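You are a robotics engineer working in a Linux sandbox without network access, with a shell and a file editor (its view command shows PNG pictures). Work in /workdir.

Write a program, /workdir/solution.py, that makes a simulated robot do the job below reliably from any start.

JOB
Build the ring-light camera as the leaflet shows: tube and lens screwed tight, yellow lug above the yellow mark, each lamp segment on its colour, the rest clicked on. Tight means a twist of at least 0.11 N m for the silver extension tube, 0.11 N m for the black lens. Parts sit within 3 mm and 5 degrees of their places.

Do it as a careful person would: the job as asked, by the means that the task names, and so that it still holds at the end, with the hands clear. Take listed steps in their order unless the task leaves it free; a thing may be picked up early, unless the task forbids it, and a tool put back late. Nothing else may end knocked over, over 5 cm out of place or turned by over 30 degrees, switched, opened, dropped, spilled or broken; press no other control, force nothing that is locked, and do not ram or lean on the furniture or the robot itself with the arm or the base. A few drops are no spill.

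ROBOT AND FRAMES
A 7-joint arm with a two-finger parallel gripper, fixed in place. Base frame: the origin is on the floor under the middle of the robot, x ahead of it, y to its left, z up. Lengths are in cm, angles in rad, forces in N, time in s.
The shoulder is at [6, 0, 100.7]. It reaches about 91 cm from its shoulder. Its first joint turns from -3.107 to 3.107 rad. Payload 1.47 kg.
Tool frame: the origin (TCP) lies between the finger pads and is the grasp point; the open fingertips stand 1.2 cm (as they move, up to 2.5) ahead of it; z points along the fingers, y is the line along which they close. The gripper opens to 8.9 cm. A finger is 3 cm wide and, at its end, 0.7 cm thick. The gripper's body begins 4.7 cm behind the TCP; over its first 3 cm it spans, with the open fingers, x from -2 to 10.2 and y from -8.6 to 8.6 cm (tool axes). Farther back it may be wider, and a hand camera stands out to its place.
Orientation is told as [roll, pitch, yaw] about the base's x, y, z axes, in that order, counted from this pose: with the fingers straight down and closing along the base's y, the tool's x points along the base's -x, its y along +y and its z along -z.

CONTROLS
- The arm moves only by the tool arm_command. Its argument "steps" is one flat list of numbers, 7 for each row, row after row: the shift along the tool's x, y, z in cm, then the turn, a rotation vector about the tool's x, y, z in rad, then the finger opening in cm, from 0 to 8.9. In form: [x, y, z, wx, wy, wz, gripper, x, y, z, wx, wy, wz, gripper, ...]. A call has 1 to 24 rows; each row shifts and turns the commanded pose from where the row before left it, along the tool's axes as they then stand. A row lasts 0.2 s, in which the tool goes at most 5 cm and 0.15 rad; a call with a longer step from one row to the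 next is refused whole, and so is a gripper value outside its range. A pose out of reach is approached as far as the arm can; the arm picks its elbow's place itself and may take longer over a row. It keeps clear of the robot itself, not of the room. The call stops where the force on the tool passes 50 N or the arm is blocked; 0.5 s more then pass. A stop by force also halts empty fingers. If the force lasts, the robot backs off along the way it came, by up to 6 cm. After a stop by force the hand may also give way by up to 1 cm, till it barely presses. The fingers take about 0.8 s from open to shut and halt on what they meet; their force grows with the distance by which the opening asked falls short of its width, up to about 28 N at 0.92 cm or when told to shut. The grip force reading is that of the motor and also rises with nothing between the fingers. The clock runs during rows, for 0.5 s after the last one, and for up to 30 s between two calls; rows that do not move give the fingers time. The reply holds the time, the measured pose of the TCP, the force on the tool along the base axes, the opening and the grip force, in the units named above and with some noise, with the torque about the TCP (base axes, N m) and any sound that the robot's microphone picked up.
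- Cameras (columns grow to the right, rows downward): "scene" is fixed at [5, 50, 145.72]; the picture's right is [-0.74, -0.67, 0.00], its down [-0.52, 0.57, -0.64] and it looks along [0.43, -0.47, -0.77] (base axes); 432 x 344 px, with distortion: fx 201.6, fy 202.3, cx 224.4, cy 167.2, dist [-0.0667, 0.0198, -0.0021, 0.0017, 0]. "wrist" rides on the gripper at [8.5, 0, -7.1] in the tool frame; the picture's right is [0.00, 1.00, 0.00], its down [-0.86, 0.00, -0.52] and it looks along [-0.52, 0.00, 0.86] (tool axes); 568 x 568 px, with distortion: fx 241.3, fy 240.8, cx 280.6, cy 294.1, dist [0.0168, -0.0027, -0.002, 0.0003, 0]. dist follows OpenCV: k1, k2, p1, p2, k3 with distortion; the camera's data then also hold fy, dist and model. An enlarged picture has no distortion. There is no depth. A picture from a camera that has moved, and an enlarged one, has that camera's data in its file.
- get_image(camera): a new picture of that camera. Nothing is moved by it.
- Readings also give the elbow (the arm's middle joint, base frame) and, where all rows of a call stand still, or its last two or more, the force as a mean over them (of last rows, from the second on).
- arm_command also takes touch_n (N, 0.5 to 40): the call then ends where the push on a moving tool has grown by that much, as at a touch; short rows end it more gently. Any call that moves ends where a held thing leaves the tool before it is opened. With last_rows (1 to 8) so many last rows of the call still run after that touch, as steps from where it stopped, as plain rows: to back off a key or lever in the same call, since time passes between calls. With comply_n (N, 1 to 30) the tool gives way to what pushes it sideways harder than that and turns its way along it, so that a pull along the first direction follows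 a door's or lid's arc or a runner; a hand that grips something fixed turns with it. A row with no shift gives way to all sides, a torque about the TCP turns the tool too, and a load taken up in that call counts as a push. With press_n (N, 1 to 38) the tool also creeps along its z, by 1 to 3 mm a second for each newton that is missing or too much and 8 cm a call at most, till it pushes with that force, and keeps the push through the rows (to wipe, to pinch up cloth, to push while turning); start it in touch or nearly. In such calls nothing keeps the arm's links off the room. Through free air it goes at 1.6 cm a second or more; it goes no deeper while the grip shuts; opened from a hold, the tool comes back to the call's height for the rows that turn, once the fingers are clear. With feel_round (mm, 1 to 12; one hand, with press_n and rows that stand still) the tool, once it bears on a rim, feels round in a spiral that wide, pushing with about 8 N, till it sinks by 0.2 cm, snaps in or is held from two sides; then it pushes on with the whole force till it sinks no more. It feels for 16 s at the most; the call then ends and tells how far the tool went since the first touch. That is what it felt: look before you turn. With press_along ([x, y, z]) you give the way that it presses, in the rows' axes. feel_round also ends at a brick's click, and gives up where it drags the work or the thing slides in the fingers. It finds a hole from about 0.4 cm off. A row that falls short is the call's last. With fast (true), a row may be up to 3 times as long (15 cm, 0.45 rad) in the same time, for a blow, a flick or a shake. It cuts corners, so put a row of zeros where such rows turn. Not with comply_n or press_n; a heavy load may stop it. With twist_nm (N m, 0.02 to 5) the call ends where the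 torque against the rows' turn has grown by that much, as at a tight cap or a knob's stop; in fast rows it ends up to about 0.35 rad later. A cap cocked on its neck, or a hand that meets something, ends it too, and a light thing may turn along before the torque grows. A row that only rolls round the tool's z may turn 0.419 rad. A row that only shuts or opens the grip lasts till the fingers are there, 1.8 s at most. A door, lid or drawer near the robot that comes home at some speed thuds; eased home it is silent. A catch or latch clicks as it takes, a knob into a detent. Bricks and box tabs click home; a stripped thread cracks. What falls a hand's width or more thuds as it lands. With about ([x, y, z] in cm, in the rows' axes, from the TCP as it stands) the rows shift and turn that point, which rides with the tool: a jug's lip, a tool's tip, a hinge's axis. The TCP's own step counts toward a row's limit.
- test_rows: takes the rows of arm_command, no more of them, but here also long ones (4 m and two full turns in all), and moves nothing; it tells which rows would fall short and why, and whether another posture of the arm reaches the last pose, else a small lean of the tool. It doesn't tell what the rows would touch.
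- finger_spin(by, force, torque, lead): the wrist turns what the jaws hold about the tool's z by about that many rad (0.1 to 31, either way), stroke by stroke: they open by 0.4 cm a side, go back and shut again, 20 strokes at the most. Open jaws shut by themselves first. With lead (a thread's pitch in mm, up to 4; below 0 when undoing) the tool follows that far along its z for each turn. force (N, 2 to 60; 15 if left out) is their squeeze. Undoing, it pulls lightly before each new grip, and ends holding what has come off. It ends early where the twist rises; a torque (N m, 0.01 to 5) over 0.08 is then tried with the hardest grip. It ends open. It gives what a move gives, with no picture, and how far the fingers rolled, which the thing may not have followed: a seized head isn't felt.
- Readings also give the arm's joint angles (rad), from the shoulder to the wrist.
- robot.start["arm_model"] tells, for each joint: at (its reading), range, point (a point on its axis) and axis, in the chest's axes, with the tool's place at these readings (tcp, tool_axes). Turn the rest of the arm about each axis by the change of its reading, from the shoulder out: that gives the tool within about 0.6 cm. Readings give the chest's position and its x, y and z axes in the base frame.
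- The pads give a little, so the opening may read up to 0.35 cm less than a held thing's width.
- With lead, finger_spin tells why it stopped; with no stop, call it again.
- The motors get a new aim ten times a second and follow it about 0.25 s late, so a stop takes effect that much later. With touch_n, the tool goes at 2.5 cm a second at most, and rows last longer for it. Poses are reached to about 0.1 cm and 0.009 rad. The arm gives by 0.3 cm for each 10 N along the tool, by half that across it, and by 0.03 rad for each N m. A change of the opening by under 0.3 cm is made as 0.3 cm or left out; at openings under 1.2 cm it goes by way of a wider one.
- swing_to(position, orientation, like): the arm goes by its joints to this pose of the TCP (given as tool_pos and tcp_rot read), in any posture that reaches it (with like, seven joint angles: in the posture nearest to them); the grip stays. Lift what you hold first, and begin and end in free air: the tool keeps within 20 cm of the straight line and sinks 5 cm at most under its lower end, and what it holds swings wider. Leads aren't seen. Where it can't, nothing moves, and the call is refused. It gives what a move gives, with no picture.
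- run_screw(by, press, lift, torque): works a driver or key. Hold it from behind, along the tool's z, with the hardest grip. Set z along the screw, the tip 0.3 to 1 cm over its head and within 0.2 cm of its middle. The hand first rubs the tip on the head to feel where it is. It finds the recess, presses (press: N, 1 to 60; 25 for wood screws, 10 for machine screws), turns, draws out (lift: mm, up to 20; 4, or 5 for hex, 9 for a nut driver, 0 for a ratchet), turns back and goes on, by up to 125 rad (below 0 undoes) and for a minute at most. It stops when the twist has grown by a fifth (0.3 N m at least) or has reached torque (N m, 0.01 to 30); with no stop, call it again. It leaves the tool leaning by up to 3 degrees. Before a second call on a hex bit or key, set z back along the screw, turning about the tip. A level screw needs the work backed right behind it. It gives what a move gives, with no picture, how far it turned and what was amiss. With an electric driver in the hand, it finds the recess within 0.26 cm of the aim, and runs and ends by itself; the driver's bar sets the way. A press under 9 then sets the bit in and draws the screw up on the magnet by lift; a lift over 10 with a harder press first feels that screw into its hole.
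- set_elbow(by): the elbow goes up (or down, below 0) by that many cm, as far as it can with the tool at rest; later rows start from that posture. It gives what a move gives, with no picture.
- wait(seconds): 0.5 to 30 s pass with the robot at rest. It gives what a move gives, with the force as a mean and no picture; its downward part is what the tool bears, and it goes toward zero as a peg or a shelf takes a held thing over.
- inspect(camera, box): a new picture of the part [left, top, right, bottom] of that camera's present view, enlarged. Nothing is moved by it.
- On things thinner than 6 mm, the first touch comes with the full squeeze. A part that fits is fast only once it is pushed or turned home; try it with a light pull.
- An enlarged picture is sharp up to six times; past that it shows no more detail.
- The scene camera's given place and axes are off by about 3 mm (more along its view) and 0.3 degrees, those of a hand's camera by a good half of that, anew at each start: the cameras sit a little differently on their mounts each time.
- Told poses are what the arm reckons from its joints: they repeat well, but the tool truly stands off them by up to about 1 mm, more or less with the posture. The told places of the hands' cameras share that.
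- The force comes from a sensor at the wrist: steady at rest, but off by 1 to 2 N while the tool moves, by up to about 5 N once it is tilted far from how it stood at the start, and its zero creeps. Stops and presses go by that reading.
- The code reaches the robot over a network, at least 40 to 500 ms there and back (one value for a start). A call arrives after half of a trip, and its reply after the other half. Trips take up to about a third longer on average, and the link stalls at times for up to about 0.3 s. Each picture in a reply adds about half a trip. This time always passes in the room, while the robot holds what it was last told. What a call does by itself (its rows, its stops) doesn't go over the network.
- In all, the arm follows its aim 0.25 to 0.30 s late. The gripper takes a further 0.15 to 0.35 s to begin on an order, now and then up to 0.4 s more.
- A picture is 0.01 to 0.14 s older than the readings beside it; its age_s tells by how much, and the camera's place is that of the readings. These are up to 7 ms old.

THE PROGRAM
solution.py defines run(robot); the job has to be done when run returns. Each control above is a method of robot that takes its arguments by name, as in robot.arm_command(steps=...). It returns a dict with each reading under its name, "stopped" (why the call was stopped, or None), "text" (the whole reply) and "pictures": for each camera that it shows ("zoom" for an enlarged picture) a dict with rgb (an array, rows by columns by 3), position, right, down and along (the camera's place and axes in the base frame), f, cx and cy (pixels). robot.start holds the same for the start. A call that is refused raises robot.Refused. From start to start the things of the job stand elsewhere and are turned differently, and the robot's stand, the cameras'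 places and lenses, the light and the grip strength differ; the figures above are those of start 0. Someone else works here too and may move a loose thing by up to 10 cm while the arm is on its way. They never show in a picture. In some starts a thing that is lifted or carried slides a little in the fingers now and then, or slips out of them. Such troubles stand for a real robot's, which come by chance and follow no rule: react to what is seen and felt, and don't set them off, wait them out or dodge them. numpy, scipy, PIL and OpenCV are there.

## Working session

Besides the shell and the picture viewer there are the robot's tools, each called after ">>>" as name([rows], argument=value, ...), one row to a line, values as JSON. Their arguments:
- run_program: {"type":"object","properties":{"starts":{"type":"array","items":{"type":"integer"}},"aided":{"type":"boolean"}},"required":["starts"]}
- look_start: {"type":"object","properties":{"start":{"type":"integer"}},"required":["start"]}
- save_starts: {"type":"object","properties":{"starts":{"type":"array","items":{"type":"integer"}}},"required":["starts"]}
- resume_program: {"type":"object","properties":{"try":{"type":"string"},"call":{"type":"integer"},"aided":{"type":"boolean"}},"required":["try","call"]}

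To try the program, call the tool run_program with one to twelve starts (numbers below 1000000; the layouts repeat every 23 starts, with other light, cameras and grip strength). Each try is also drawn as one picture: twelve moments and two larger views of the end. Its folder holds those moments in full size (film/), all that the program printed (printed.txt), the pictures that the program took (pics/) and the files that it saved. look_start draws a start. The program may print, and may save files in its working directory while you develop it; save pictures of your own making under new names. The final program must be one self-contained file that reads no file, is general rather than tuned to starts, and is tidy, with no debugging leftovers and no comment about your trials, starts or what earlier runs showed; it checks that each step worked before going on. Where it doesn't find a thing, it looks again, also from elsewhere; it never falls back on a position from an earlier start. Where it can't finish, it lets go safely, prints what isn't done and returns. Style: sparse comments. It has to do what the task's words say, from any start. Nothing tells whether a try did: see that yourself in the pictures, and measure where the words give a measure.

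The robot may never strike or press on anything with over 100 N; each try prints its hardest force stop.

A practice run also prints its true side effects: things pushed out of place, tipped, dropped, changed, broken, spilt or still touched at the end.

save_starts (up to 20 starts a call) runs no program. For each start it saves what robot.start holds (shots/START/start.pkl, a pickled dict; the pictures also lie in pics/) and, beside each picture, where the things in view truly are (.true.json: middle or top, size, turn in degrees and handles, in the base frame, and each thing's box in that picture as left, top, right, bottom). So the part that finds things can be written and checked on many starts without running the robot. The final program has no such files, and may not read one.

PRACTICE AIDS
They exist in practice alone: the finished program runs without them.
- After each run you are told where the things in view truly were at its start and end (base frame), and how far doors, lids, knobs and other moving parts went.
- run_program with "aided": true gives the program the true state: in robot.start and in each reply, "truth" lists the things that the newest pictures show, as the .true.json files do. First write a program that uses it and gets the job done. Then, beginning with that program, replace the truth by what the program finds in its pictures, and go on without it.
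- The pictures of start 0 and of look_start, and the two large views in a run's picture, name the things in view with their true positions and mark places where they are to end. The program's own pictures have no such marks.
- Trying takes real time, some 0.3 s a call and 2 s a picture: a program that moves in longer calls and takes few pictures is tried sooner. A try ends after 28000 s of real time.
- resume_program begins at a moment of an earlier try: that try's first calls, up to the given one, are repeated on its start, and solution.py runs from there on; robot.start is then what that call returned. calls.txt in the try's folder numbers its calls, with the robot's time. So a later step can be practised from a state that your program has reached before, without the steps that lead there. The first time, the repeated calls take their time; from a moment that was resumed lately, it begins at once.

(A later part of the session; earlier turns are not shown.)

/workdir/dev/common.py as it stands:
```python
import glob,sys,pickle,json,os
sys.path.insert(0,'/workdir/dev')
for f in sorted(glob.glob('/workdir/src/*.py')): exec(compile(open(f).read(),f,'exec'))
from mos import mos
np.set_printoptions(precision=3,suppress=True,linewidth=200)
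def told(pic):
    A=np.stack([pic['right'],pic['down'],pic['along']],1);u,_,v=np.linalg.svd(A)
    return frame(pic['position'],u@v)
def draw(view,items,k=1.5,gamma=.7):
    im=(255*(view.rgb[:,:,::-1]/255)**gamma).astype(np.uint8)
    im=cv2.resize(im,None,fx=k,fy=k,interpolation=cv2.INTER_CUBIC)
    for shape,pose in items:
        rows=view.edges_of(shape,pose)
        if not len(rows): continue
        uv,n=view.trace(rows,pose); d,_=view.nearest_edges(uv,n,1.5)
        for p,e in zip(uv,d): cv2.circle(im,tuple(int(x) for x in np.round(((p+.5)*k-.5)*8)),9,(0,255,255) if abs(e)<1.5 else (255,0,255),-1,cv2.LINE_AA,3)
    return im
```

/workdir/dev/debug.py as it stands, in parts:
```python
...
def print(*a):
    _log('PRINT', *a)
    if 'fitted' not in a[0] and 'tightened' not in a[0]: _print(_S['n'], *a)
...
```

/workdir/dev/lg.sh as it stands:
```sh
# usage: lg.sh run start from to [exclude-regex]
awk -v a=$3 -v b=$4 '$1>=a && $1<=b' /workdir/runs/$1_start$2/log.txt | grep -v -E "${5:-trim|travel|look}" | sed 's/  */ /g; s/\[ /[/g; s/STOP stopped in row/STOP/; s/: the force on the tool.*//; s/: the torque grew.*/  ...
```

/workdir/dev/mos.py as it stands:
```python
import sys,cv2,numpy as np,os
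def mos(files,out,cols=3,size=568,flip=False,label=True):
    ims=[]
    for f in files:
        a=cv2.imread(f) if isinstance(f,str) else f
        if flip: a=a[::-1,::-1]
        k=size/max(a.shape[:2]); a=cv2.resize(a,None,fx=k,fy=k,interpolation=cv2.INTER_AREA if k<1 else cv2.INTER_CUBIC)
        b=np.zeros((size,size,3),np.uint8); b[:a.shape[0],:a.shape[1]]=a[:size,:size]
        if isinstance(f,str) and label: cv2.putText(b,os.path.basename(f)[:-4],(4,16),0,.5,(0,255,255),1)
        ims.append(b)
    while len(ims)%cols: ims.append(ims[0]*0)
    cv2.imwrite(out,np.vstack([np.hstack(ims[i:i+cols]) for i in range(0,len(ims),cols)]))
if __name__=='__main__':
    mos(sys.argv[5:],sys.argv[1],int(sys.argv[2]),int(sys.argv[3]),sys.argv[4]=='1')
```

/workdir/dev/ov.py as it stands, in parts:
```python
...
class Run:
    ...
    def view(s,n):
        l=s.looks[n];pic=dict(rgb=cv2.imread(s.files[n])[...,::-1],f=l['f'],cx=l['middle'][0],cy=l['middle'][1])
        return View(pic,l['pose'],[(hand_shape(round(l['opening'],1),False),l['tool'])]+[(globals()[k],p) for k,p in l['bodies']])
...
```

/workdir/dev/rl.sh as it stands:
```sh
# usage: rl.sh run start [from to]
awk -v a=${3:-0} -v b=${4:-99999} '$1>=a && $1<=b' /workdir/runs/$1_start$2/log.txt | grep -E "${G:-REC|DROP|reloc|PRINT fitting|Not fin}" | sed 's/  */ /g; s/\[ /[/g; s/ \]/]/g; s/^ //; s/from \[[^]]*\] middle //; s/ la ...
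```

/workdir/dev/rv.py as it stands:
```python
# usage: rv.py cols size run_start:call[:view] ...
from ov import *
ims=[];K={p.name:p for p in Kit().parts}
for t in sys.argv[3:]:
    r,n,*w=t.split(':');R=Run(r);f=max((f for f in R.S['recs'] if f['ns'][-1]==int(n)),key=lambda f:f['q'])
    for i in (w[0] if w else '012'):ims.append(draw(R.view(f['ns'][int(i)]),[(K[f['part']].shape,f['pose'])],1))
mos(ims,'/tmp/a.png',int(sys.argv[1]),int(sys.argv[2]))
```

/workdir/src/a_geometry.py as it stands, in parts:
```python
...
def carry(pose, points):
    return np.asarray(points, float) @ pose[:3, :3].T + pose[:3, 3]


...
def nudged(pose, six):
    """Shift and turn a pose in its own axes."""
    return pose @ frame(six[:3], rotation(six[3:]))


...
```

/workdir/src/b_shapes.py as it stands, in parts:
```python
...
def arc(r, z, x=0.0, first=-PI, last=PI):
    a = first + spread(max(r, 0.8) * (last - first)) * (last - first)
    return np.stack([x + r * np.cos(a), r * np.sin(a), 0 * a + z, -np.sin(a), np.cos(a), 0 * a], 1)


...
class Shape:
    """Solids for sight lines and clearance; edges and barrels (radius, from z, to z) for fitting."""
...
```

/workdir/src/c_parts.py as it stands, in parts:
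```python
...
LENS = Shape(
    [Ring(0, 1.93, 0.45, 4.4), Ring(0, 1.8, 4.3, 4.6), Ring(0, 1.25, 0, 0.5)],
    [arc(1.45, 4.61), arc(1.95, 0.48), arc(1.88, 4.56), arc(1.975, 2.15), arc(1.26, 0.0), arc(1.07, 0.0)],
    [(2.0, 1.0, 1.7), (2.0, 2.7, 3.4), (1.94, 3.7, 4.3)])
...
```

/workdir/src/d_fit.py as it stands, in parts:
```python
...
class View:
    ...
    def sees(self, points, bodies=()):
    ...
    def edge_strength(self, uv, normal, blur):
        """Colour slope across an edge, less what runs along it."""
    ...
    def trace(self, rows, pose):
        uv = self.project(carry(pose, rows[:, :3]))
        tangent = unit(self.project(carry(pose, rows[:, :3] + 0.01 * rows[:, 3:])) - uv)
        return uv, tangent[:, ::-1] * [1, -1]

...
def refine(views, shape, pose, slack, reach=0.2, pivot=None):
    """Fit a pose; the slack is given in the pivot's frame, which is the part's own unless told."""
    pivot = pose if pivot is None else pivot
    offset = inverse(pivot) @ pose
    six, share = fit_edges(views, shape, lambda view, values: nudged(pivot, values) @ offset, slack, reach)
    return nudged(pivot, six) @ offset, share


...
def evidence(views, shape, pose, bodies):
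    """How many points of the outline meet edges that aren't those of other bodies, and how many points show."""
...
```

>>> run_program(starts=[46,47,48,49,52,53,55,57,60,61,63,65], aided=true)

```text
start 46: the program ran to its end; ended at 1523 s after 884 calls; force stops 0; side effects: none; picture: runs/041_start46/film.png
truly, at the start (base frame, cm): camera base middle [56.8, 19.3, 75.4], turned -35.0 degrees; ring housing middle [80.1, 7.4, 74.6], turned -48.0 degrees; white lamp segment middle [46.9, 10.8, 74.5], turned -107.0 degrees; blue lamp segment middle [63.9, -4.2, 74.5], turned -7.0 degrees; red lamp segment middle [80.0, -11.5, 74.5], turned -140.0 degrees; green lamp segment middle [73.9, -2.3, 74.5], turned 41.0 degrees; blue camera middle [29.5, 33.2, 76.2], turned 69.0 degrees; silver extension tube middle [24.4, 50.7, 75.2], turned 24.0 degrees; black lens middle [37.8, 29.9, 76.3], turned 2.0 degrees; brass-rimmed filter middle [31.6, 25.7, 74.6], turned -41.0 degrees; pillar middle [43.9, 37.6, 80.9], turned -45.0 degrees; pillar middle [47.4, 34.0, 80.9], turned -45.0 degrees; white diffuser ring middle [52.4, 52.9, 74.8], turned 88.0 degrees
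truly, at the end (base frame, cm): camera base middle [56.8, 19.3, 75.4], turned -35.0 degrees; ring housing middle [56.8, 19.3, 87.2], turned -35.0 degrees; white lamp segment middle [60.6, 19.9, 87.5], turned 9.0 degrees; blue lamp segment middle [56.1, 23.1, 87.5], turned 99.0 degrees; red lamp segment middle [52.9, 18.7, 87.5], turned -170.0 degrees; green lamp segment middle [57.5, 15.4, 87.5], turned -79.0 degrees; blue camera middle [56.8, 19.3, 78.0], turned 55.0 degrees; brass-rimmed filter middle [56.8, 19.3, 86.4], turned -156.0 degrees; pillar middle [50.4, 23.8, 81.9], turned -95.0 degrees; pillar middle [63.2, 14.8, 81.9], turned -35.0 degrees; white diffuser ring middle [63.1, 31.2, 74.8], turned -150.0 degrees
314 fitting the filter: it slipped out of the fingers
591 fitting the white lamp segment: it slipped out of the fingers
716 fitting the green lamp segment: it slipped out of the fingers
794 fitting the diffuser: it slipped out of the fingers
842 fitting the diffuser: there is no way to move the diffuser
862 fitting the diffuser: there is no way to move the diffuser
883 fitting the diffuser: there is no way to move the diffuser
883 Stopped: dev limit.
884 Not done: fitting the diffuser, fitting the pillar holder.
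calls 884 t 1522.9

start 47: the program ran to its end; ended at 1195 s after 709 calls; force stops 0; side effects: none; picture: runs/041_start47/film.png
truly, at the start (base frame, cm): camera base middle [26.2, 32.1, 75.4], turned -148.0 degrees; ring housing middle [83.7, 7.0, 74.6], turned 163.0 degrees; white lamp segment middle [52.9, -5.4, 74.5], turned 147.0 degrees; blue lamp segment middle [46.1, 17.9, 74.5], turned -134.0 degrees; red lamp segment middle [43.2, 9.3, 74.5], turned -137.0 degrees; green lamp segment middle [62.7, 0.7, 74.5], turned 56.0 degrees; blue camera middle [56.5, 20.8, 76.2], turned -88.0 degrees; silver extension tube middle [50.0, 11.2, 75.2], turned 97.0 degrees; black lens middle [17.2, 42.2, 76.3], turned -41.0 degrees; brass-rimmed filter middle [37.1, 17.1, 74.6], turned -154.0 degrees; pillar middle [43.9, 37.6, 80.9], turned -45.0 degrees; pillar middle [47.4, 34.0, 80.9], turned -45.0 degrees; white diffuser ring middle [34.9, 55.3, 74.8], turned -49.0 degrees
truly, at the end (base frame, cm): camera base middle [26.2, 32.1, 75.4], turned -148.0 degrees; ring housing middle [26.2, 32.0, 87.2], turned -149.0 degrees; blue camera middle [26.2, 32.1, 78.0], turned -59.0 degrees; silver extension tube middle [26.2, 32.1, 81.0], turned -170.0 degrees; brass-rimmed filter middle [26.2, 32.1, 86.4], turned 132.0 degrees; pillar middle [19.5, 28.0, 81.9], turned -28.0 degrees; pillar middle [32.8, 36.1, 81.9], turned 26.0 degrees; white diffuser ring middle [26.2, 32.0, 87.8], turned -48.0 degrees
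298 fitting the filter: it slipped out of the fingers
393 fitting the first pillar: it slipped out of the fingers
709 Not done: fitting the pillar holder.
calls 709 t 1194.9

start 48: the program ran to its end; ended at 1307 s after 764 calls; force stops 0; side effects: none; picture: runs/041_start48/film.png
truly, at the start (base frame, cm): camera base middle [57.1, 35.8, 75.4], turned 38.0 degrees; ring housing middle [80.8, 14.5, 74.6], turned -43.0 degrees; white lamp segment middle [44.7, 23.0, 74.5], turned 37.0 degrees; blue lamp segment middle [58.8, 12.2, 74.5], turned 71.0 degrees; red lamp segment middle [70.0, 30.8, 74.5], turned 175.0 degrees; green lamp segment middle [69.3, 3.0, 74.5], turned 153.0 degrees; blue camera middle [20.8, 52.8, 76.2], turned 78.0 degrees; silver extension tube middle [39.0, 37.7, 75.2], turned 1.0 degrees; black lens middle [27.0, 74.1, 76.3], turned 23.0 degrees; brass-rimmed filter middle [54.6, 53.5, 74.6], turned 111.0 degrees; pillar middle [43.9, 51.7, 80.9], turned -45.0 degrees; pillar middle [47.4, 48.2, 80.9], turned -45.0 degrees; white diffuser ring middle [34.0, 59.9, 74.8], turned -24.0 degrees
truly, at the end (base frame, cm): camera base middle [57.1, 35.8, 75.4], turned 38.0 degrees; ring housing middle [57.0, 35.8, 87.2], turned 38.0 degrees; white lamp segment middle [57.5, 39.7, 87.5], turned 84.0 degrees; blue lamp segment middle [53.2, 36.2, 87.5], turned 173.0 degrees; red lamp segment middle [70.1, 31.8, 74.5], turned -145.0 degrees; green lamp segment middle [69.3, 3.0, 74.5], turned 153.0 degrees; blue camera middle [57.1, 35.8, 78.0], turned 38.0 degrees; silver extension tube middle [57.1, 35.8, 81.0], turned 11.0 degrees; black lens middle [57.1, 35.8, 84.1], turned 93.0 degrees; brass-rimmed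 filter middle [57.1, 35.8, 86.4], turned 139.0 degrees; pillar middle [51.0, 31.0, 81.9], turned -52.0 degrees; pillar middle [63.2, 40.6, 81.9], turned -81.0 degrees; white diffuser ring middle [34.0, 59.9, 74.8], turned -24.0 degrees
336 fitting the filter: it slipped out of the fingers
652 fitting the blue lamp segment: it slipped out of the fingers
713 fitting the red lamp segment: it slipped out of the fingers
753 fitting the red lamp segment: there is no way to move the red lamp segment
758 fitting the red lamp segment: there is no way to move the red lamp segment
763 fitting the red lamp segment: there is no way to move the red lamp segment
763 Stopped: dev limit.
764 Not done: fitting the diffuser, fitting the red lamp segment, fitting the green lamp segment, fitting the pillar holder.
calls 764 t 1307.0

start 49: the program ran to its end; ended at 923 s after 636 calls; force stops 0; side effects: none; picture: runs/041_start49/film.png
truly, at the start (base frame, cm): camera base middle [52.3, 4.2, 75.4], turned -83.0 degrees; ring housing middle [50.7, -15.4, 74.6], turned 174.0 degrees; white lamp segment middle [43.9, -28.2, 74.5], turned -93.0 degrees; blue lamp segment middle [52.3, -36.7, 74.5], turned 59.0 degrees; red lamp segment middle [65.1, 5.6, 74.5], turned 160.0 degrees; green lamp segment middle [37.6, 5.2, 74.5], turned 127.0 degrees; blue camera middle [47.7, 26.7, 76.2], turned -109.0 degrees; silver extension tube middle [37.1, 15.5, 75.2], turned -114.0 degrees; black lens middle [41.2, 24.3, 76.3], turned 170.0 degrees; brass-rimmed filter middle [46.2, 45.4, 74.6], turned -59.0 degrees; pillar middle [57.6, 25.5, 80.9], turned -90.0 degrees; pillar middle [57.6, 20.5, 80.9], turned -90.0 degrees; white diffuser ring middle [59.6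, 45.2, 74.8], turned 124.0 degrees
truly, at the end (base frame, cm): camera base middle [52.3, 4.2, 75.4], turned -83.0 degrees; ring housing middle [52.3, 4.2, 87.2], turned -83.0 degrees; blue camera middle [52.3, 4.2, 78.0], turned 97.0 degrees; silver extension tube middle [52.3, 4.2, 81.0], turned -134.0 degrees; black lens middle [52.3, 4.2, 84.1], turned 148.0 degrees; brass-rimmed filter middle [52.3, 4.2, 86.4], turned -111.0 degrees; pillar middle [51.3, 12.0, 81.9], turned -53.0 degrees; pillar middle [53.3, -3.5, 81.9], turned 158.0 degrees; white diffuser ring middle [52.3, 4.2, 87.8], turned 69.0 degrees; leaflet middle [82.0, 1.3, 87.3], turned -98.0 degrees
452 fitting the white lamp segment: it slipped out of the fingers
636 Not done: fitting the pillar holder.
calls 636 t 923.3

start 52: the program ran to its end; ended at 968 s after 651 calls; force stops 0; side effects: none; picture: runs/041_start52/film.png
truly, at the start (base frame, cm): camera base middle [59.6, 27.7, 75.4], turned -97.0 degrees; ring housing middle [88.3, 14.5, 74.6], turned -158.0 degrees; white lamp segment middle [65.6, -3.8, 74.5], turned -53.0 degrees; blue lamp segment middle [48.6, 14.3, 74.5], turned -20.0 degrees; red lamp segment middle [82.5, -6.2, 74.5], turned -93.0 degrees; green lamp segment middle [66.4, 10.1, 74.5], turned -123.0 degrees; blue camera middle [33.2, 44.6, 76.2], turned 122.0 degrees; silver extension tube middle [33.7, 71.4, 75.2], turned 5.0 degrees; black lens middle [30.1, 30.2, 76.3], turned -70.0 degrees; brass-rimmed filter middle [24.2, 53.2, 74.6], turned -141.0 degrees; pillar middle [43.9, 44.6, 80.9], turned -45.0 degrees; pillar middle [47.4, 41.1, 80.9], turned -45.0 degrees; white diffuser ring middle [36.9, 57.3, 74.8],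 turned 134.0 degrees
truly, at the end (base frame, cm): camera base middle [59.5, 27.7, 75.4], turned -97.0 degrees; ring housing middle [59.5, 27.8, 87.2], turned -97.0 degrees; blue camera middle [59.6, 27.7, 78.0], turned 83.0 degrees; silver extension tube middle [59.6, 27.7, 81.0], turned 59.0 degrees; black lens middle [59.6, 27.7, 84.1], turned -104.0 degrees; brass-rimmed filter middle [59.6, 27.7, 86.4], turned -177.0 degrees; pillar middle [58.6, 20.0, 81.9], turned -37.0 degrees; pillar middle [60.5, 35.5, 81.9], turned 23.0 degrees; white diffuser ring middle [59.5, 27.8, 87.8], turned 129.0 degrees
651 Not done: fitting the pillar holder.
calls 651 t 968.3

start 53: the program ran to its end; ended at 875 s after 535 calls; force stops 0; side effects: none; picture: runs/041_start53/film.png
truly, at the start (base frame, cm): camera base middle [70.5, 33.4, 75.4], turned -46.0 degrees; ring housing middle [85.5, 14.9, 74.6], turned -47.0 degrees; white lamp segment middle [53.2, 26.7, 74.5], turned 84.0 degrees; blue lamp segment middle [71.9, 12.1, 74.5], turned 73.0 degrees; red lamp segment middle [76.7, -2.0, 74.5], turned -57.0 degrees; green lamp segment middle [63.3, 8.5, 74.5], turned 93.0 degrees; blue camera middle [58.7, 19.6, 76.2], turned -177.0 degrees; silver extension tube middle [37.3, 31.6, 75.2], turned -93.0 degrees; black lens middle [29.6, 43.2, 76.3], turned 149.0 degrees; brass-rimmed filter middle [28.5, 62.3, 74.6], turned -35.0 degrees; pillar middle [54.5, 48.2, 80.9], turned -45.0 degrees; pillar middle [58.0, 44.6, 80.9], turned -45.0 degrees; white diffuser ring middle [47.1, 39.0, 74.8], turned -42.0 degrees
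truly, at the end (base frame, cm): camera base middle [63.7, 28.8, 75.4], turned -46.0 degrees; ring housing middle [85.5, 14.9, 74.6], turned -47.0 degrees; white lamp segment middle [51.0, 25.0, 74.5], turned 30.0 degrees; blue lamp segment middle [71.9, 12.1, 74.5], turned 73.0 degrees; red lamp segment middle [76.7, -2.0, 74.5], turned -57.0 degrees; green lamp segment middle [63.3, 8.5, 74.5], turned 93.0 degrees; blue camera middle [63.7, 28.9, 78.0], turned -136.0 degrees; silver extension tube middle [63.7, 28.9, 81.0], turned -134.0 degrees; black lens middle [63.7, 28.9, 84.1], turned 106.0 degrees; brass-rimmed filter middle [63.7, 28.9, 86.4], turned -52.0 degrees; pillar middle [60.1, 31.6, 76.4], turned 172.0 degrees; pillar middle [69.1, 23.2, 81.9], turned -46.0 degrees; white diffuser ring middle [47.1, 39.0, 74.8], turned -42.0 degrees
41 drawing the base near: it slipped out of the fingers
53 drawing the base near: the fingers missed it
456 fitting the second pillar: it slipped out of the fingers
494 fitting the second pillar: there is no way to move the second pillar
514 fitting the second pillar: there is no way to move the second pillar
534 fitting the second pillar: there is no way to move the second pillar
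534 Stopped: dev limit.
535 Not done: fitting the ring housing, fitting the diffuser, fitting the white lamp segment, fitting the blue lamp segment, fitting the red lamp segment, fitting the green lamp segment, fitting the pillar holder, fitting the second pillar.
calls 535 t 875.3

start 55: the program ran to its end; ended at 1184 s after 723 calls; force stops 0; side effects: none; picture: runs/041_start55/film.png
truly, at the start (base frame, cm): camera base middle [56.2, 19.9, 75.4], turned 140.0 degrees; ring housing middle [77.9, 10.1, 74.6], turned -55.0 degrees; white lamp segment middle [40.4, 30.5, 74.5], turned 145.0 degrees; blue lamp segment middle [65.5, -0.1, 74.5], turned 15.0 degrees; red lamp segment middle [59.3, 36.8, 74.5], turned 178.0 degrees; green lamp segment middle [47.6, 9.0, 74.5], turned -126.0 degrees; blue camera middle [21.7, 45.4, 76.2], turned 113.0 degrees; silver extension tube middle [31.2, 35.8, 75.2], turned -108.0 degrees; black lens middle [31.0, 26.6, 76.3], turned 133.0 degrees; brass-rimmed filter middle [34.9, 41.2, 74.6], turned 56.0 degrees; pillar middle [43.9, 44.6, 80.9], turned -45.0 degrees; pillar middle [47.4, 41.1, 80.9], turned -45.0 degrees; white diffuser ring middle [57.8, 62.2, 74.8], turned 172.0 degrees
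truly, at the end (base frame, cm): camera base middle [56.2, 19.9, 75.4], turned 140.0 degrees; ring housing middle [56.3, 19.9, 87.2], turned -40.0 degrees; blue camera middle [56.2, 19.9, 78.0], turned 50.0 degrees; black lens middle [56.2, 19.9, 84.1], turned 89.0 degrees; brass-rimmed filter middle [56.2, 19.9, 86.4], turned 15.0 degrees; pillar middle [50.2, 24.9, 81.9], turned -101.0 degrees; pillar middle [62.1, 14.9, 81.9], turned -40.0 degrees; white diffuser ring middle [56.3, 19.9, 87.8], turned -77.0 degrees
407 fitting the ring housing: it slipped out of the fingers
605 fitting the blue lamp segment: it slipped out of the fingers
723 Not done: fitting the pillar holder.
calls 723 t 1183.6

start 57: the program ran to its end; ended at 1263 s after 808 calls; force stops 0; side effects: none; picture: runs/041_start57/film.png
truly, at the start (base frame, cm): camera base middle [71.3, 26.1, 75.4], turned 72.0 degrees; ring housing middle [88.5, 13.5, 74.6], turned -44.0 degrees; white lamp segment middle [62.6, 9.2, 74.5], turned 33.0 degrees; blue lamp segment middle [68.7, -0.5, 74.5], turned 76.0 degrees; red lamp segment middle [85.6, -2.4, 74.5], turned 171.0 degrees; green lamp segment middle [75.7, 6.1, 74.5], turned 106.0 degrees; blue camera middle [64.9, 42.0, 76.2], turned -162.0 degrees; silver extension tube middle [45.6, 43.9, 75.2], turned 133.0 degrees; black lens middle [56.0, 18.9, 76.3], turned -61.0 degrees; brass-rimmed filter middle [22.1, 44.5, 74.6], turned -93.0 degrees; pillar middle [54.5, 41.1, 80.9], turned -45.0 degrees; pillar middle [58.0, 37.6, 80.9], turned -45.0 degrees; white diffuser ring middle [37.7, 53.8, 74.8], turned 147.0 degrees
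truly, at the end (base frame, cm): camera base middle [67.1, 19.2, 75.4], turned 72.0 degrees; ring housing middle [67.0, 19.3, 87.2], turned 72.0 degrees; blue camera middle [67.1, 19.2, 78.0], turned -108.0 degrees; silver extension tube middle [67.1, 19.2, 81.0], turned 120.0 degrees; black lens middle [67.1, 19.2, 84.1], turned -45.0 degrees; brass-rimmed filter middle [67.1, 19.2, 86.4], turned -141.0 degrees; pillar middle [64.7, 11.7, 81.9], turned -47.0 degrees; pillar middle [69.4, 26.6, 81.9], turned 12.0 degrees; white diffuser ring middle [67.0, 19.3, 87.8], turned 120.0 degrees
686 fitting the diffuser: the fingers met something
739 fitting the diffuser: it slipped out of the fingers
808 Not done: fitting the pillar holder.
calls 808 t 1262.5

start 60: the program ran to its end; ended at 1082 s after 622 calls; force stops 0; side effects: none; picture: runs/041_start60/film.png
truly, at the start (base frame, cm): camera base middle [51.3, 31.9, 75.4], turned 134.0 degrees; ring housing middle [71.1, 17.4, 74.6], turned -72.0 degrees; white lamp segment middle [36.8, 16.7, 74.5], turned 63.0 degrees; blue lamp segment middle [54.4, -2.4, 74.5], turned -78.0 degrees; red lamp segment middle [44.5, 5.3, 74.5], turned 57.0 degrees; green lamp segment middle [67.4, -10.6, 74.5], turned -48.0 degrees; blue camera middle [41.7, 56.8, 76.2], turned 32.0 degrees; silver extension tube middle [43.9, 23.2, 75.2], turned -10.0 degrees; black lens middle [13.1, 46.5, 76.3], turned 27.0 degrees; brass-rimmed filter middle [23.8, 34.6, 74.6], turned 105.0 degrees; pillar middle [36.8, 44.6, 80.9], turned -45.0 degrees; pillar middle [40.4, 41.1, 80.9], turned -45.0 degrees; white diffuser ring middle [23.8, 52.4, 74.8], turned 142.0 degrees
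truly, at the end (base frame, cm): camera base middle [51.3, 31.9, 75.4], turned 134.0 degrees; ring housing middle [51.4, 31.8, 87.2], turned 135.0 degrees; white lamp segment middle [47.5, 31.8, 87.5], turned 180.0 degrees; blue lamp segment middle [51.3, 27.9, 87.5], turned -90.0 degrees; red lamp segment middle [55.3, 31.9, 87.5], turned 0.0 degrees; green lamp segment middle [51.4, 35.8, 87.5], turned 90.0 degrees; brass-rimmed filter middle [51.3, 31.9, 86.4], turned 90.0 degrees; pillar middle [45.9, 37.5, 81.9], turned -106.0 degrees; pillar middle [56.8, 26.3, 81.9], turned -165.0 degrees; white diffuser ring middle [46.1, 37.1, 85.6], turned 61.0 degrees
536 fitting the diffuser: it slipped out of the fingers
621 Stopped: dev limit.
622 Not done: fitting the diffuser, fitting the pillar holder.
calls 622 t 1082.2

start 61: the program ran to its end; ended at 1328 s after 835 calls; force stops 0; side effects: none; picture: runs/041_start61/film.png
truly, at the start (base frame, cm): camera base middle [40.5, 22.9, 75.4], turned 40.0 degrees; ring housing middle [72.1, 15.5, 74.6], turned -78.0 degrees; white lamp segment middle [60.4, 26.7, 74.5], turned 170.0 degrees; blue lamp segment middle [27.8, 40.5, 74.5], turned -107.0 degrees; red lamp segment middle [52.4, -0.4, 74.5], turned -68.0 degrees; green lamp segment middle [74.3, -6.7, 74.5], turned 124.0 degrees; blue camera middle [41.0, 53.9, 76.2], turned -20.0 degrees; silver extension tube middle [55.2, 43.5, 75.2], turned 28.0 degrees; black lens middle [18.2, 36.3, 76.3], turned -134.0 degrees; brass-rimmed filter middle [18.2, 48.1, 74.6], turned 178.0 degrees; pillar middle [36.8, 44.6, 80.9], turned -45.0 degrees; pillar middle [40.4, 41.1, 80.9], turned -45.0 degrees; white diffuser ring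 middle [27.3, 62.1, 74.8], turned -63.0 degrees
truly, at the end (base frame, cm): camera base middle [40.5, 22.9, 75.4], turned 40.0 degrees; ring housing middle [40.5, 22.9, 87.2], turned 40.0 degrees; blue camera middle [40.5, 22.9, 78.0], turned -51.0 degrees; brass-rimmed filter middle [40.5, 22.9, 86.4], turned 121.0 degrees; pillar middle [34.5, 17.9, 81.9], turned -50.0 degrees; pillar middle [46.5, 27.9, 81.9], turned -111.0 degrees; white diffuser ring middle [40.5, 22.9, 87.8], turned -144.0 degrees
190 fitting the lens: it slipped out of the fingers
560 fitting the blue lamp segment: it slipped out of the fingers
645 fitting the red lamp segment: it slipped out of the fingers
691 fitting the red lamp segment: the fingers missed it
727 fitting the red lamp segment: the fingers missed it
835 Not done: fitting the pillar holder.
calls 835 t 1328.2

start 63: the program ran to its end; ended at 1154 s after 716 calls; force stops 0; side effects: none; picture: runs/041_start63/film.png
truly, at the start (base frame, cm): camera base middle [67.4, 29.1, 75.4], turned 129.0 degrees; ring housing middle [85.9, 10.8, 74.6], turned -31.0 degrees; white lamp segment middle [84.1, -10.3, 74.5], turned -138.0 degrees; blue lamp segment middle [63.8, -6.6, 74.5], turned -175.0 degrees; red lamp segment middle [53.8, 19.4, 74.5], turned -45.0 degrees; green lamp segment middle [68.6, 3.7, 74.5], turned 119.0 degrees; blue camera middle [52.7, 26.7, 76.2], turned -74.0 degrees; silver extension tube middle [35.8, 19.7, 75.2], turned -163.0 degrees; black lens middle [40.7, 27.9, 76.3], turned -13.0 degrees; brass-rimmed filter middle [45.4, 12.0, 74.6], turned -89.0 degrees; pillar middle [47.4, 41.1, 80.9], turned -45.0 degrees; pillar middle [51.0, 37.6, 80.9], turned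 -45.0 degrees; white diffuser ring middle [33.0, 47.6, 74.8], turned -168.0 degrees
truly, at the end (base frame, cm): camera base middle [64.4, 27.9, 75.4], turned 128.0 degrees; ring housing middle [64.4, 27.9, 87.2], turned 128.0 degrees; white lamp segment middle [60.5, 28.4, 87.5], turned 173.0 degrees; blue lamp segment middle [63.9, 24.1, 87.5], turned -97.0 degrees; red lamp segment middle [68.2, 26.5, 88.6], turned -94.0 degrees; green lamp segment middle [68.6, 3.7, 74.5], turned 119.0 degrees; blue camera middle [64.4, 27.9, 78.0], turned -52.0 degrees; brass-rimmed filter middle [64.4, 27.9, 86.4], turned -80.0 degrees; pillar middle [59.6, 34.0, 81.9], turned -112.0 degrees; pillar middle [69.3, 21.8, 81.9], turned -52.0 degrees; white diffuser ring middle [33.0, 47.6, 74.8], turned -168.0 degrees
598 fitting the red lamp segment: it slipped out of the fingers
715 Stopped: dev limit.
716 Not done: fitting the diffuser, fitting the red lamp segment, fitting the green lamp segment, fitting the pillar holder.
calls 716 t 1153.7

start 65: the program ran to its end; ended at 1112 s after 648 calls; force stops 0; side effects: none; picture: runs/041_start65/film.png
truly, at the start (base frame, cm): camera base middle [70.2, -15.0, 75.4], turned -99.0 degrees; ring housing middle [71.3, -40.6, 74.6], turned -87.0 degrees; white lamp segment middle [59.2, -34.4, 74.5], turned 172.0 degrees; blue lamp segment middle [50.7, -21.4, 74.5], turned 90.0 degrees; red lamp segment middle [48.0, -34.3, 74.5], turned -132.0 degrees; green lamp segment middle [58.8, -44.6, 74.5], turned 87.0 degrees; blue camera middle [47.8, -3.9, 76.2], turned -56.0 degrees; silver extension tube middle [56.9, -1.2, 75.2], turned -58.0 degrees; black lens middle [68.7, 29.9, 76.3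], turned 96.0 degrees; brass-rimmed filter middle [62.6, 20.3, 74.6], turned 76.0 degrees; pillar middle [67.6, 5.5, 80.9], turned -90.0 degrees; pillar middle [67.6, 0.5, 80.9], turned -90.0 degrees; white diffuser ring middle [87.9, 10.2, 74.8], turned -162.0 degrees
truly, at the end (base frame, cm): camera base middle [68.6, -14.9, 75.4], turned -99.0 degrees; ring housing middle [71.3, -40.6, 74.6], turned -87.0 degrees; white lamp segment middle [59.2, -34.4, 74.5], turned 172.0 degrees; blue lamp segment middle [50.7, -21.4, 74.5], turned 90.0 degrees; red lamp segment middle [48.0, -34.3, 74.5], turned -132.0 degrees; green lamp segment middle [58.8, -44.6, 74.5], turned 87.0 degrees; blue camera middle [68.6, -14.9, 78.0], turned -99.0 degrees; silver extension tube middle [68.6, -14.9, 81.0], turned -36.0 degrees; black lens middle [68.6, -14.9, 84.1], turned 61.0 degrees; brass-rimmed filter middle [68.6, -14.9, 86.4], turned -127.0 degrees; pillar middle [67.6, 5.5, 80.9], turned -90.0 degrees; pillar middle [44.9, -0.7, 74.8], turned -29.0 degrees; white diffuser ring middle [87.9, 10.2, 74.8], turned -162.0 degrees
300 fitting the filter: it slipped out of the fingers
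358 fitting the filter: it found no way there; nothing moved
538 fitting the first pillar: it slipped out of the fingers
646 Stopped: dev limit.
647 Not done: fitting the ring housing, fitting the diffuser, fitting the white lamp segment, fitting the blue lamp segment, fitting the red lamp segment, fitting the green lamp segment, fitting the pillar holder, fitting the first pillar, fitting the second pillar.
calls 647 t 1112.3
```

```bash
cd /workdir; for s in 46 47 48 49 53 55; do echo "== $s"; sh dev/rl.sh 041 $s | grep -v slipped | cut -c1-90 | head -24; done
```

```text
== 46
312 DROP filter f 0.65 [49.67 23.08 86.14]
325 REC filter [49.09 24.52 78.97] tilt 69 q 0.35 8.9s
343 REC filter [44.38 27.14 74.64] tilt 171 q 0.46 9.6s
352 REC filter [44.38 27.13 74.68] tilt 179 q 0.87 7.3s
352 RELOC lean -30 -> 61, tilt 179 -> 90 at [36. 25.] cost 3.4
379 REC filter [36.32 24.62 76.32] tilt 90 q 0.83 7.8s
388 REC filter [36.32 24.62 76.29] tilt 90 q 0.84 7.5s
388 RELOC lean -30 -> 60, tilt 90 -> 0 at [34.5 25.] cost 2.4
415 REC filter [34.47 25.2 74.63] tilt 0 q 0.93 5.8s
424 REC filter [34.48 25.18 74.67] tilt 0 q 0.93 7.5s
589 DROP white f 1.23 [60.91 19.87 89.87]
602 REC white [60.62 19.96 87.58] tilt 0 q 0.75 18.5s
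611 REC white [60.62 19.95 87.58] tilt 0 q 0.74 16.3s
642 RELOC lean 12 -> 12, tilt 0 -> 0 at [67.5 4.] cost 1.7
714 DROP green f 1.24 [57.57 15.52 89.96]
727 REC green [57.45 15.39 87.51] tilt 3 q 0.69 14.1s
736 REC green [57.36 15.73 87.11] tilt 164 q 0.42 15.6s
754 REC green [74.18 31.89 77.19] tilt 156 q 0.31 17.1s
763 REC green [57.48 15.41 87.4] tilt 176 q 0.66 14.2s
772 REC green [57.42 15.49 87.59] tilt 4 q 0.77 15.4s
792 DROP diffuser f 0.78 [58.03 25.85 90.32]
805 REC diffuser [56.85 22.83 89.26] tilt 36 q 0.22 12.6s
824 REC diffuser [63.21 31.2 75.45] tilt 12 q 0.00 13.3s
833 REC diffuser [63.13 31.23 74.89] tilt 180 q 0.97 11.9s
== 47
296 DROP filter f 0.67 [29.95 28.46 88.56]
309 REC filter [30.87 27.25 75.91] tilt 39 q 0.92 10.1s
318 REC filter [30.89 27.27 75.95] tilt 39 q 0.93 6.9s
318 RELOC lean -20 -> 19, tilt 39 -> 0 at [19.5 47.5] cost 3.3
391 DROP first pillar f 1.13 [32.71 36.37 80.35]
404 REC first pillar [32.79 36.13 82.05] tilt 0 q 0.88 9.1s
413 REC first pillar [32.79 36.14 82.06] tilt 0 q 0.89 6.4s
471 RELOC lean 22 -> 22, tilt 0 -> 0 at [63. 16.] cost 1.6
== 48
181 RELOC lean 22 -> 22, tilt 0 -> 0 at [43.5 41.5] cost 1.5
301 RELOC lean 12 -> 12, tilt 0 -> 0 at [43.5 41.5] cost 1.6
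334 DROP filter f 1.08 [56.43 35.66 88.55]
347 REC filter [57.28 35.97 86.28] tilt 22 q 0.18 7.3s
365 REC filter [49.5 36.14 76.2] tilt 176 q 0.61 5.5s
374 REC filter [49.53 36.15 76.18] tilt 179 q 0.79 6.9s
374 RELOC lean -30 -> 60, tilt 179 -> 90 at [36. 37.] cost 4.7
402 REC filter [36.57 36.98 76.35] tilt 90 q 0.85 7.0s
411 REC filter [36.57 36.97 76.35] tilt 90 q 0.85 6.3s
411 RELOC lean -30 -> 60, tilt 90 -> 0 at [34.5 37.] cost 2.0
440 REC filter [34.6 37.05 74.63] tilt 1 q 0.94 8.9s
449 REC filter [34.59 37.05 74.62] tilt 1 q 0.95 8.7s
552 RELOC lean 12 -> 12, tilt 0 -> 0 at [69. 17.5] cost 1.2
650 DROP blue f 0.74 [55.21 31.26 90.28]
663 REC blue [55.72 30.59 88.18] tilt 0 q 0.96 20.0s
672 REC blue [55.74 30.6 88.14] tilt 0 q 0.95 13.4s
711 DROP red f 0.14 [64.82 31.01 90.35]
724 REC red [62.13 31.63 75.48] tilt 85 q 0.29 14.4s
744 REC red [70.04 31.8 74.55] tilt 0 q 0.95 13.8s
753 REC red [70.03 31.8 74.6] tilt 0 q 0.96 16.1s
753 RELOC None
753 red: there is no way to move the red lamp segment
758 RELOC None
758 red: there is no way to move the red lamp segment
== 49
450 DROP white f 0.45 [52.01 -14.47 89.12]
463 REC white [51.8 -14.31 74.61] tilt 0 q 0.87 14.7s
472 REC white [51.82 -14.3 74.56] tilt 0 q 0.87 11.7s
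== 53
33 RELOC lean 0 -> -0, tilt 0 -> 0 at [57. 17.5] cost 0.1
46 RELOC lean -0 -> -0, tilt 0 -> 0 at [51. 25.] cost 0.1
58 RELOC lean 0 -> -0, tilt 0 -> 0 at [51. 25.] cost 1.9
121 REC camera [58.78 19.57 76.26] tilt 0 q 0.94 9.0s
130 REC camera [58.78 19.58 76.25] tilt 0 q 0.94 8.5s
454 DROP second pillar f 0.81 [58.24 34.97 80.45]
467 REC second pillar [59.46 33.27 81.66] tilt 158 q 0.30 8.3s
485 REC second pillar [59.98 31.55 76.43] tilt 90 q 0.70 8.9s
494 REC second pillar [60.01 31.54 76.43] tilt 90 q 0.72 8.7s
494 RELOC None
494 second pillar: there is no way to move the second pillar
505 REC second pillar [60.02 31.55 76.41] tilt 90 q 0.68 9.7s
514 REC second pillar [60. 31.54 76.43] tilt 90 q 0.67 9.2s
514 RELOC None
514 second pillar: there is no way to move the second pillar
525 REC second pillar [59.99 31.55 76.43] tilt 90 q 0.69 8.4s
534 REC second pillar [60.01 31.56 76.42] tilt 90 q 0.68 8.8s
534 RELOC None
534 second pillar: there is no way to move the second pillar
== 55
405 DROP ring housing f 1.13 [56.05 19.74 90.32]
418 REC ring housing [54.77 21.43 78.01] tilt 154 q 0.13 22.4s
438 REC ring housing [56.54 20.02 88.89] tilt 163 q 0.31 25.5s
447 REC ring housing [56.18 20.08 87.42] tilt 2 q 0.84 22.4s
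457 REC ring housing [56.17 20.08 87.25] tilt 0 q 0.86 28.0s
603 DROP blue f 0.64 [60.37 16.22 90.03]
616 REC blue [60.49 16.18 88.67] tilt 1 q 0.90 15.6s
625 REC blue [60.49 16.19 88.66] tilt 1 q 0.90 17.4s
656 RELOC lean 31 -> 31, tilt 0 -> 0 at [40.5 32.5] cost 2.0
```

```bash
cd /workdir; for s in 57 60 61 63 65; do echo "== $s"; sh dev/rl.sh 041 $s | grep -v slipped| cut -c1-90 | head -24; done
```

```text
== 57
32 RELOC lean -0 -> 0, tilt 0 -> 0 at [57. 28.] cost 0.1
73 RELOC lean 31 -> 31, tilt 0 -> 0 at [49.5 31.] cost 6.3
473 RELOC lean 31 -> 31, tilt 0 -> 0 at [45. 25.] cost 3.1
599 RELOC lean 31 -> 31, tilt 0 -> 0 at [67.5 1.] cost 2.0
686 diffuser: the fingers met something
697 REC diffuser [38.96 56.66 74.83] tilt 22 q 0.00 12.3s
715 REC diffuser [39.32 60.41 74.91] tilt 0 q 0.96 12.5s
724 REC diffuser [39.33 60.41 74.87] tilt 0 q 0.96 14.3s
737 DROP diffuser f 0.29 [52.61 47.64 89.18]
750 REC diffuser [49.04 47.12 75.23] tilt 3 q 0.97 14.8s
759 REC diffuser [49.05 47.12 75.21] tilt 3 q 0.95 11.9s
== 60
534 DROP diffuser f 0.74 [46.07 38.57 89.9]
547 REC diffuser [44.27 38.2 88.53] tilt 22 q 0.10 11.6s
565 REC diffuser [48.31 38.05 86.92] tilt 35 q 0.14 10.0s
574 REC diffuser [46.62 36.55 85.94] tilt 13 q 0.17 10.2s
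584 REC diffuser [47.29 37.19 86.44] tilt 14 q 0.08 11.9s
594 REC diffuser [46.98 37.1 82.23] tilt 22 q 0.18 10.5s
603 REC diffuser [61.32 53.73 75.73] tilt 25 q 0.00 13.7s
612 REC diffuser [48.52 39.7 76.72] tilt 9 q 0.09 11.8s
621 REC diffuser [62.22 54.24 77.76] tilt 26 q 0.11 11.7s
== 61
201 REC lens [29.99 25.66 76.07] tilt 94 q 0.54 7.8s
210 REC lens [30.05 25.6 75.87] tilt 90 q 0.42 7.2s
228 REC lens [30.07 25.58 75.9] tilt 89 q 0.50 6.9s
237 REC lens [30.06 25.64 75.95] tilt 89 q 0.56 6.5s
237 RELOC lean -30 -> 59, tilt 89 -> 0 at [52.5 11.5] cost 8.7
265 REC lens [52.06 11.82 76.41] tilt 0 q 0.69 8.6s
274 REC lens [52.06 11.83 76.4] tilt 1 q 0.68 7.8s
558 DROP blue f 0.42 [33.46 31.52 90.26]
571 REC blue [33.32 32.39 74.61] tilt 0 q 0.91 15.2s
580 REC blue [33.3 32.37 74.59] tilt 0 q 0.93 14.3s
580 RELOC lean 39 -> 39, tilt 0 -> 0 at [31.5 34.] cost 2.8
643 DROP red f 0.77 [41.69 17.53 90.3]
656 REC red [40.48 18.84 85.99] tilt 167 q 0.35 15.8s
674 REC red [42.4 13.41 74.62] tilt 1 q 0.90 14.5s
683 REC red [42.4 13.42 74.6] tilt 1 q 0.90 14.5s
683 RELOC lean 39 -> 39, tilt 0 -> 0 at [43.5 8.5] cost 21.1
691 red: the fingers missed it
697 RELOC lean 39 -> 39, tilt 0 -> 0 at [45. 10.] cost 8.0
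727 red: the fingers missed it
== 63
33 RELOC lean -0 -> -0, tilt 0 -> 0 at [49.5 26.5] cost 0.2
439 RELOC lean 31 -> 31, tilt 0 -> 0 at [58.5 8.5] cost 2.0
496 RELOC lean 31 -> 31, tilt 0 -> 0 at [66. 10.] cost 2.7
596 DROP red f 0.76 [67.8 27.1 90.82]
609 REC red [68.95 27. 86.75] tilt 138 q 0.41 13.7s
619 REC red [68.79 27.64 86.04] tilt 170 q 0.28 13.2s
638 REC red [73.8 41. 75.49] tilt 91 q 0.54 16.6s
648 REC red [75.63 41.84 75.93] tilt 169 q 0.37 16.8s
657 REC red [84.54 29.39 75.18] tilt 153 q 0.36 16.0s
667 REC red [84.67 27.25 74.1] tilt 92 q 0.00 17.6s
677 REC red [82.12 32.24 75.03] tilt 153 q 0.30 16.0s
687 REC red [78.78 45.37 75.8] tilt 116 q 0.39 17.5s
696 REC red [72.45 42.5 75.44] tilt 93 q 0.59 15.6s
706 REC red [71.37 42.13 78.27] tilt 79 q 0.49 15.5s
715 REC red [66.07 31.69 86.75] tilt 155 q 0.37 13.8s
== 65
298 DROP filter f 0.89 [68.78 -13.13 88.08]
311 REC filter [68.38 -14.54 86.54] tilt 22 q 0.18 7.8s
330 REC filter [68.19 -9.7 76.83] tilt 161 q 0.38 8.2s
339 REC filter [68.18 -9.69 76.84] tilt 163 q 0.80 8.4s
348 REC filter [68.19 -9.69 76.84] tilt 163 q 0.82 8.0s
348 RELOC lean -19 -> 62, tilt 163 -> 90 at [52.5 -8.] cost 6.3
358 filter: it found no way there; nothing moved
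359 RELOC lean -19 -> 62, tilt 163 -> 90 at [52.5 -8.] cost 0.0
377 REC filter [53.19 -11.62 74.94] tilt 14 q 0.34 7.9s
395 REC filter [53.15 -11.54 74.68] tilt 169 q 0.44 5.9s
404 REC filter [53.16 -11.56 74.59] tilt 179 q 0.88 7.6s
404 RELOC lean -30 -> 60, tilt 179 -> 90 at [52.5 -8.] cost 1.8
432 REC filter [52.57 -8.56 76.32] tilt 90 q 0.85 8.2s
441 REC filter [52.57 -8.57 76.38] tilt 90 q 0.84 8.2s
441 RELOC lean -30 -> 60, tilt 90 -> 0 at [52.5 -9.5] cost 2.0
468 REC filter [52.53 -9.37 74.61] tilt 0 q 0.93 8.1s
477 REC filter [52.53 -9.39 74.62] tilt 0 q 0.93 8.8s
536 DROP first pillar f 0.26 [68.33 -8.42 87.79]
549 REC first pillar [70.04 -5.89 80.82] tilt 20 q 0.30 7.6s
567 REC first pillar [87.02 -18.69 77.57] tilt 166 q 0.00 10.7s
577 REC first pillar [85.14 -6.14 76.42] tilt 85 q 0.40 10.2s
587 REC first pillar [85.47 -6.42 75.6] tilt 91 q 0.41 7.8s
597 REC first pillar [89.23 -6.24 75.93] tilt 103 q 0.20 11.2s
606 REC first pillar [90.47 -7.08 75.62] tilt 83 q 0.31 8.8s
```

```bash
cd /workdir; grep -h -B0 "slipped" runs/0[0-2]*/printed.txt runs/03[0-7]*/printed.txt | head; cd dev; python rv.py 4 400 041_61:210 041_60:574:0 041_63:609 041_63:696:0; sh lg.sh 041 61 684 692; sh lg.sh 041 61 718 728
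```

```text
46 fitting the camera: it slipped out of the fingers
--
44 fitting the camera: it slipped out of the fingers
--
588 fitting the diffuser: it slipped out of the fingers
686 set_aside.grasp.fingers [42.5 13.41 80.98] W [-1 -2 0 20 -15 -19] op 8.88 q7 -2.76 
688 FIT measure SEGMENT [42.41 13.43 74.09] -13.4 d [0.01 0.01 0.09] [-0. -0. 0.2] q 1.00 0.1s
689 set_aside.grasp.glide [42.51 13.4 78.12] W [-2 -2 0 22 -17 -20] op 8.88 q7 -2.80 
690 set_aside.grasp.glide [42.59 13.45 76.91] W [-1 -1 0 20 -15 -18] op 8.88 q7 -2.81 
691 set_aside.grasp.fingers [43.01 13.23 77.36] W [0 -3 7 37 -23 -26] op 5.52 q7 -2.81 
691 PRINT fitting the red lamp segment: the fingers missed it
692 _rc.recover.fingers [43.01 13.22 77.31] W [-2 -3 4 19 -12 -16] op 6.8 q7 -2.81 
720 ## glance ['red lamp segment@45.0,10.0,30']
722 fetch.grasp.fingers [45.18 10.17 81.15] W [0 -1 0 10 -7 0] op 4.32 q7 1.30 
724 FIT measure SEGMENT [45.01 10.01 74.12] 30.2 d [-0.01 -0.02 0.12] [0. 0. 0.1] q 0.96 0.1s
725 fetch.grasp.glide [45.13 10.08 78.38] W [-1 -1 0 9 -10 1] op 4.32 q7 1.31 
726 fetch.grasp.glide [45.15 10.08 76.95] W [-1 -1 0 9 -12 0] op 4.32 q7 1.29 
727 fetch.grasp.fingers [45.15 10.08 76.96] W [-1 -1 0 9 -12 1] op 0.0 q7 1.29 
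727 PRINT fitting the red lamp segment: the fingers missed it
728 _rc.recover.fingers [45.15 10.08 76.96] W [-1 0 0 8 -12 1] op 1.2 q7 1.29 
```

View /tmp/a.png

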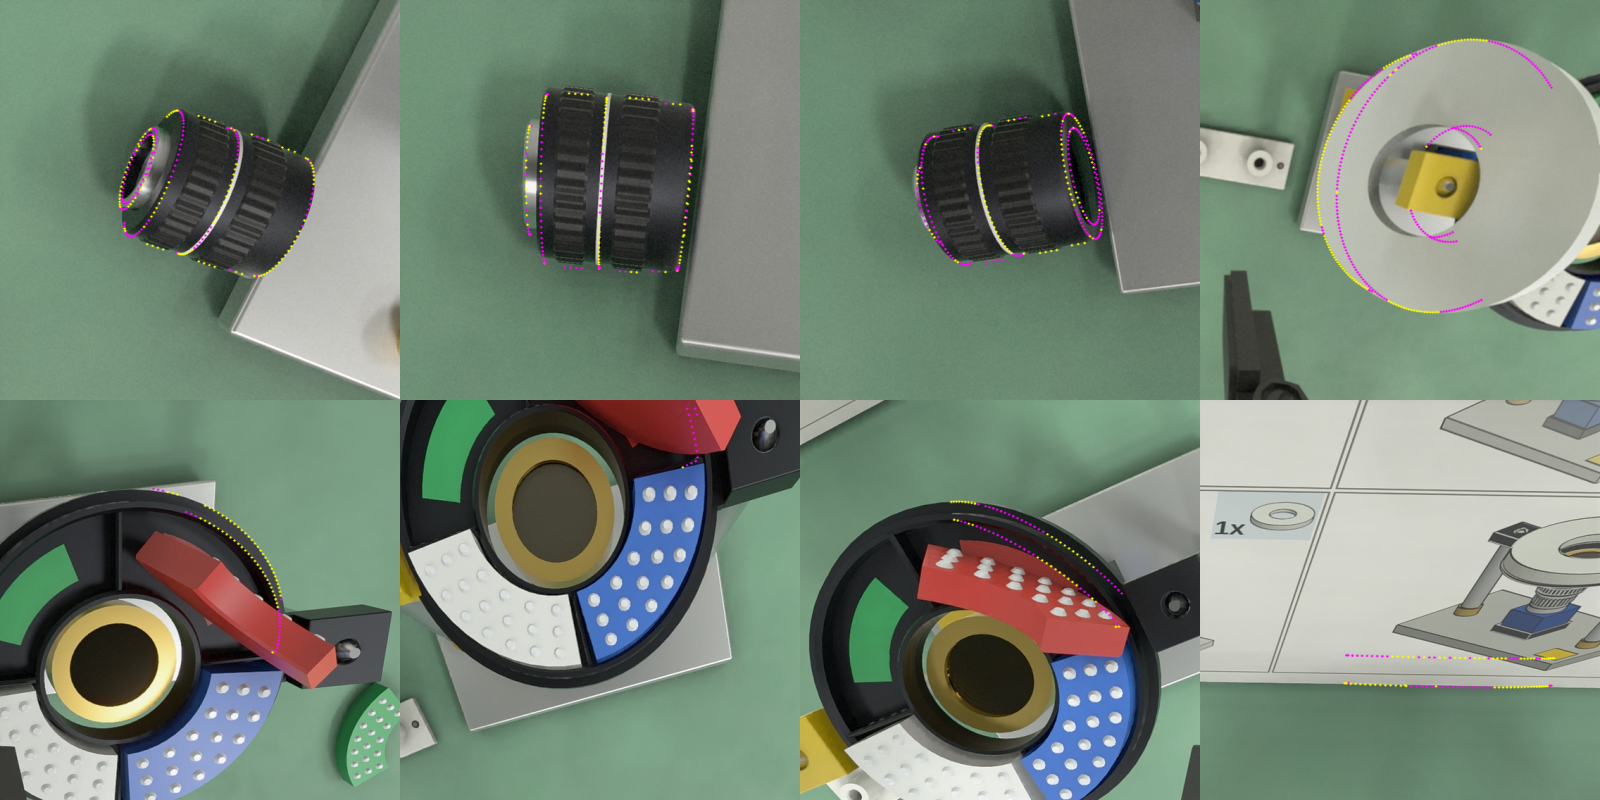

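```bash
cd /workdir/dev; cat > t10.py <<'E'
from ov import *
sets=[]
for tag,n in (('040_48',255),('041_61',237),('041_61',228),('041_61',210),('041_61',274)):
    R=Run(tag);f=[r for r in R.S['recs'] if r['ns'][-1]==n][-1];sets.append([[R.view(i) for i in f['ns']],f['pose']])
A=[[1.45,4.61],[1.95,.48],[1.88,4.56],[1.965,2.07],[1.965,2.21],[1.26,0],[1.07,0]]
def mk(A):return Shape(LENS.solids,[arc(*a) for a in A],LENS.barrels)
for it in range(4):
    S=mk(A)
    for s in sets:
        s[1],q=max((refine(s[0],S,nudged(s[1],(0,0,dz,0,0,0)),[.3]*3+[.1,.1,0],.1) for dz in(-.1,0,.1)),key=lambda x:x[1]);m,n=evidence(s[0],S,s[1],s[0][0].blockers[1:]);print('%.2f/%.2f'%(q,m/(n+20)),end=' ')
    print()
    for a in A:
        G=np.zeros((13,13));cnt=0
        for vs,p in sets:
            for v in vs:
                rows=arc(*a);ok=v.sees(carry(p,rows[:,:3]),[(S,p)]);cnt+=ok.sum()
                if ok.sum()<3:continue
                for i,j in product(range(13),repeat=2):
                    r=rows[ok].copy();r[:,:2]*=(a[0]+(i-6)*.02)/a[0];r[:,2]+=(j-6)*.02;e=v.edge_strength(*v.trace(r,p),1);G[i,j]+=(e/(e+5)).sum()
        i,j=np.unravel_index(G.argmax(),G.shape);a[0]+=(i-6)*.02;a[1]+=(j-6)*.02;print(np.round(a,2),cnt,'%.2f'%(G.max()/cnt),end='; ')
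    print()
mos([draw(sets[1][0][i],[(mk(A),sets[1][1])],2)[300:-300,300:-300] for i in range(3)],'/tmp/a.png',3,520)
E
timeout 500 python t10.py
```

```text
0.54/0.55 0.60/0.58 0.50/0.58 0.54/0.58 0.60/0.66 
[1.45 4.59] 468 0.43; [1.83 0.36] 644 0.47; [1.86 4.56] 831 0.43; [1.92 2.19] 624 0.72; [1.92 2.21] 624 0.74; [1.24 0.  ] 391 0.47; [ 1.03 -0.06] 168 0.66; 
0.65/0.67 0.75/0.77 0.59/0.76 0.64/0.78 0.64/0.74 
[1.45 4.59] 448 0.45; [1.83 0.38] 494 0.53; [1.86 4.58] 825 0.44; [1.92 2.21] 560 0.80; [1.92 2.21] 560 0.80; [ 1.12 -0.06] 374 0.52; [ 1.03 -0.08] 264 0.66; 
0.66/0.84 0.76/0.77 0.65/0.78 0.73/0.77 0.66/0.74 
[1.45 4.59] 448 0.45; [1.83 0.38] 473 0.58; [1.84 4.58] 851 0.45; [1.94 2.11] 561 0.79; [1.94 2.11] 561 0.79; [ 1.04 -0.08] 322 0.67; [ 1.03 -0.08] 276 0.68; 
0.75/0.76 0.83/0.85 0.70/0.84 0.76/0.83 0.63/0.74 
[1.45 4.59] 448 0.45; [1.83 0.38] 472 0.58; [1.84 4.58] 822 0.47; [1.94 2.11] 596 0.79; [1.94 2.11] 596 0.79; [ 1.04 -0.08] 278 0.68; [ 1.03 -0.08] 276 0.68; 
```

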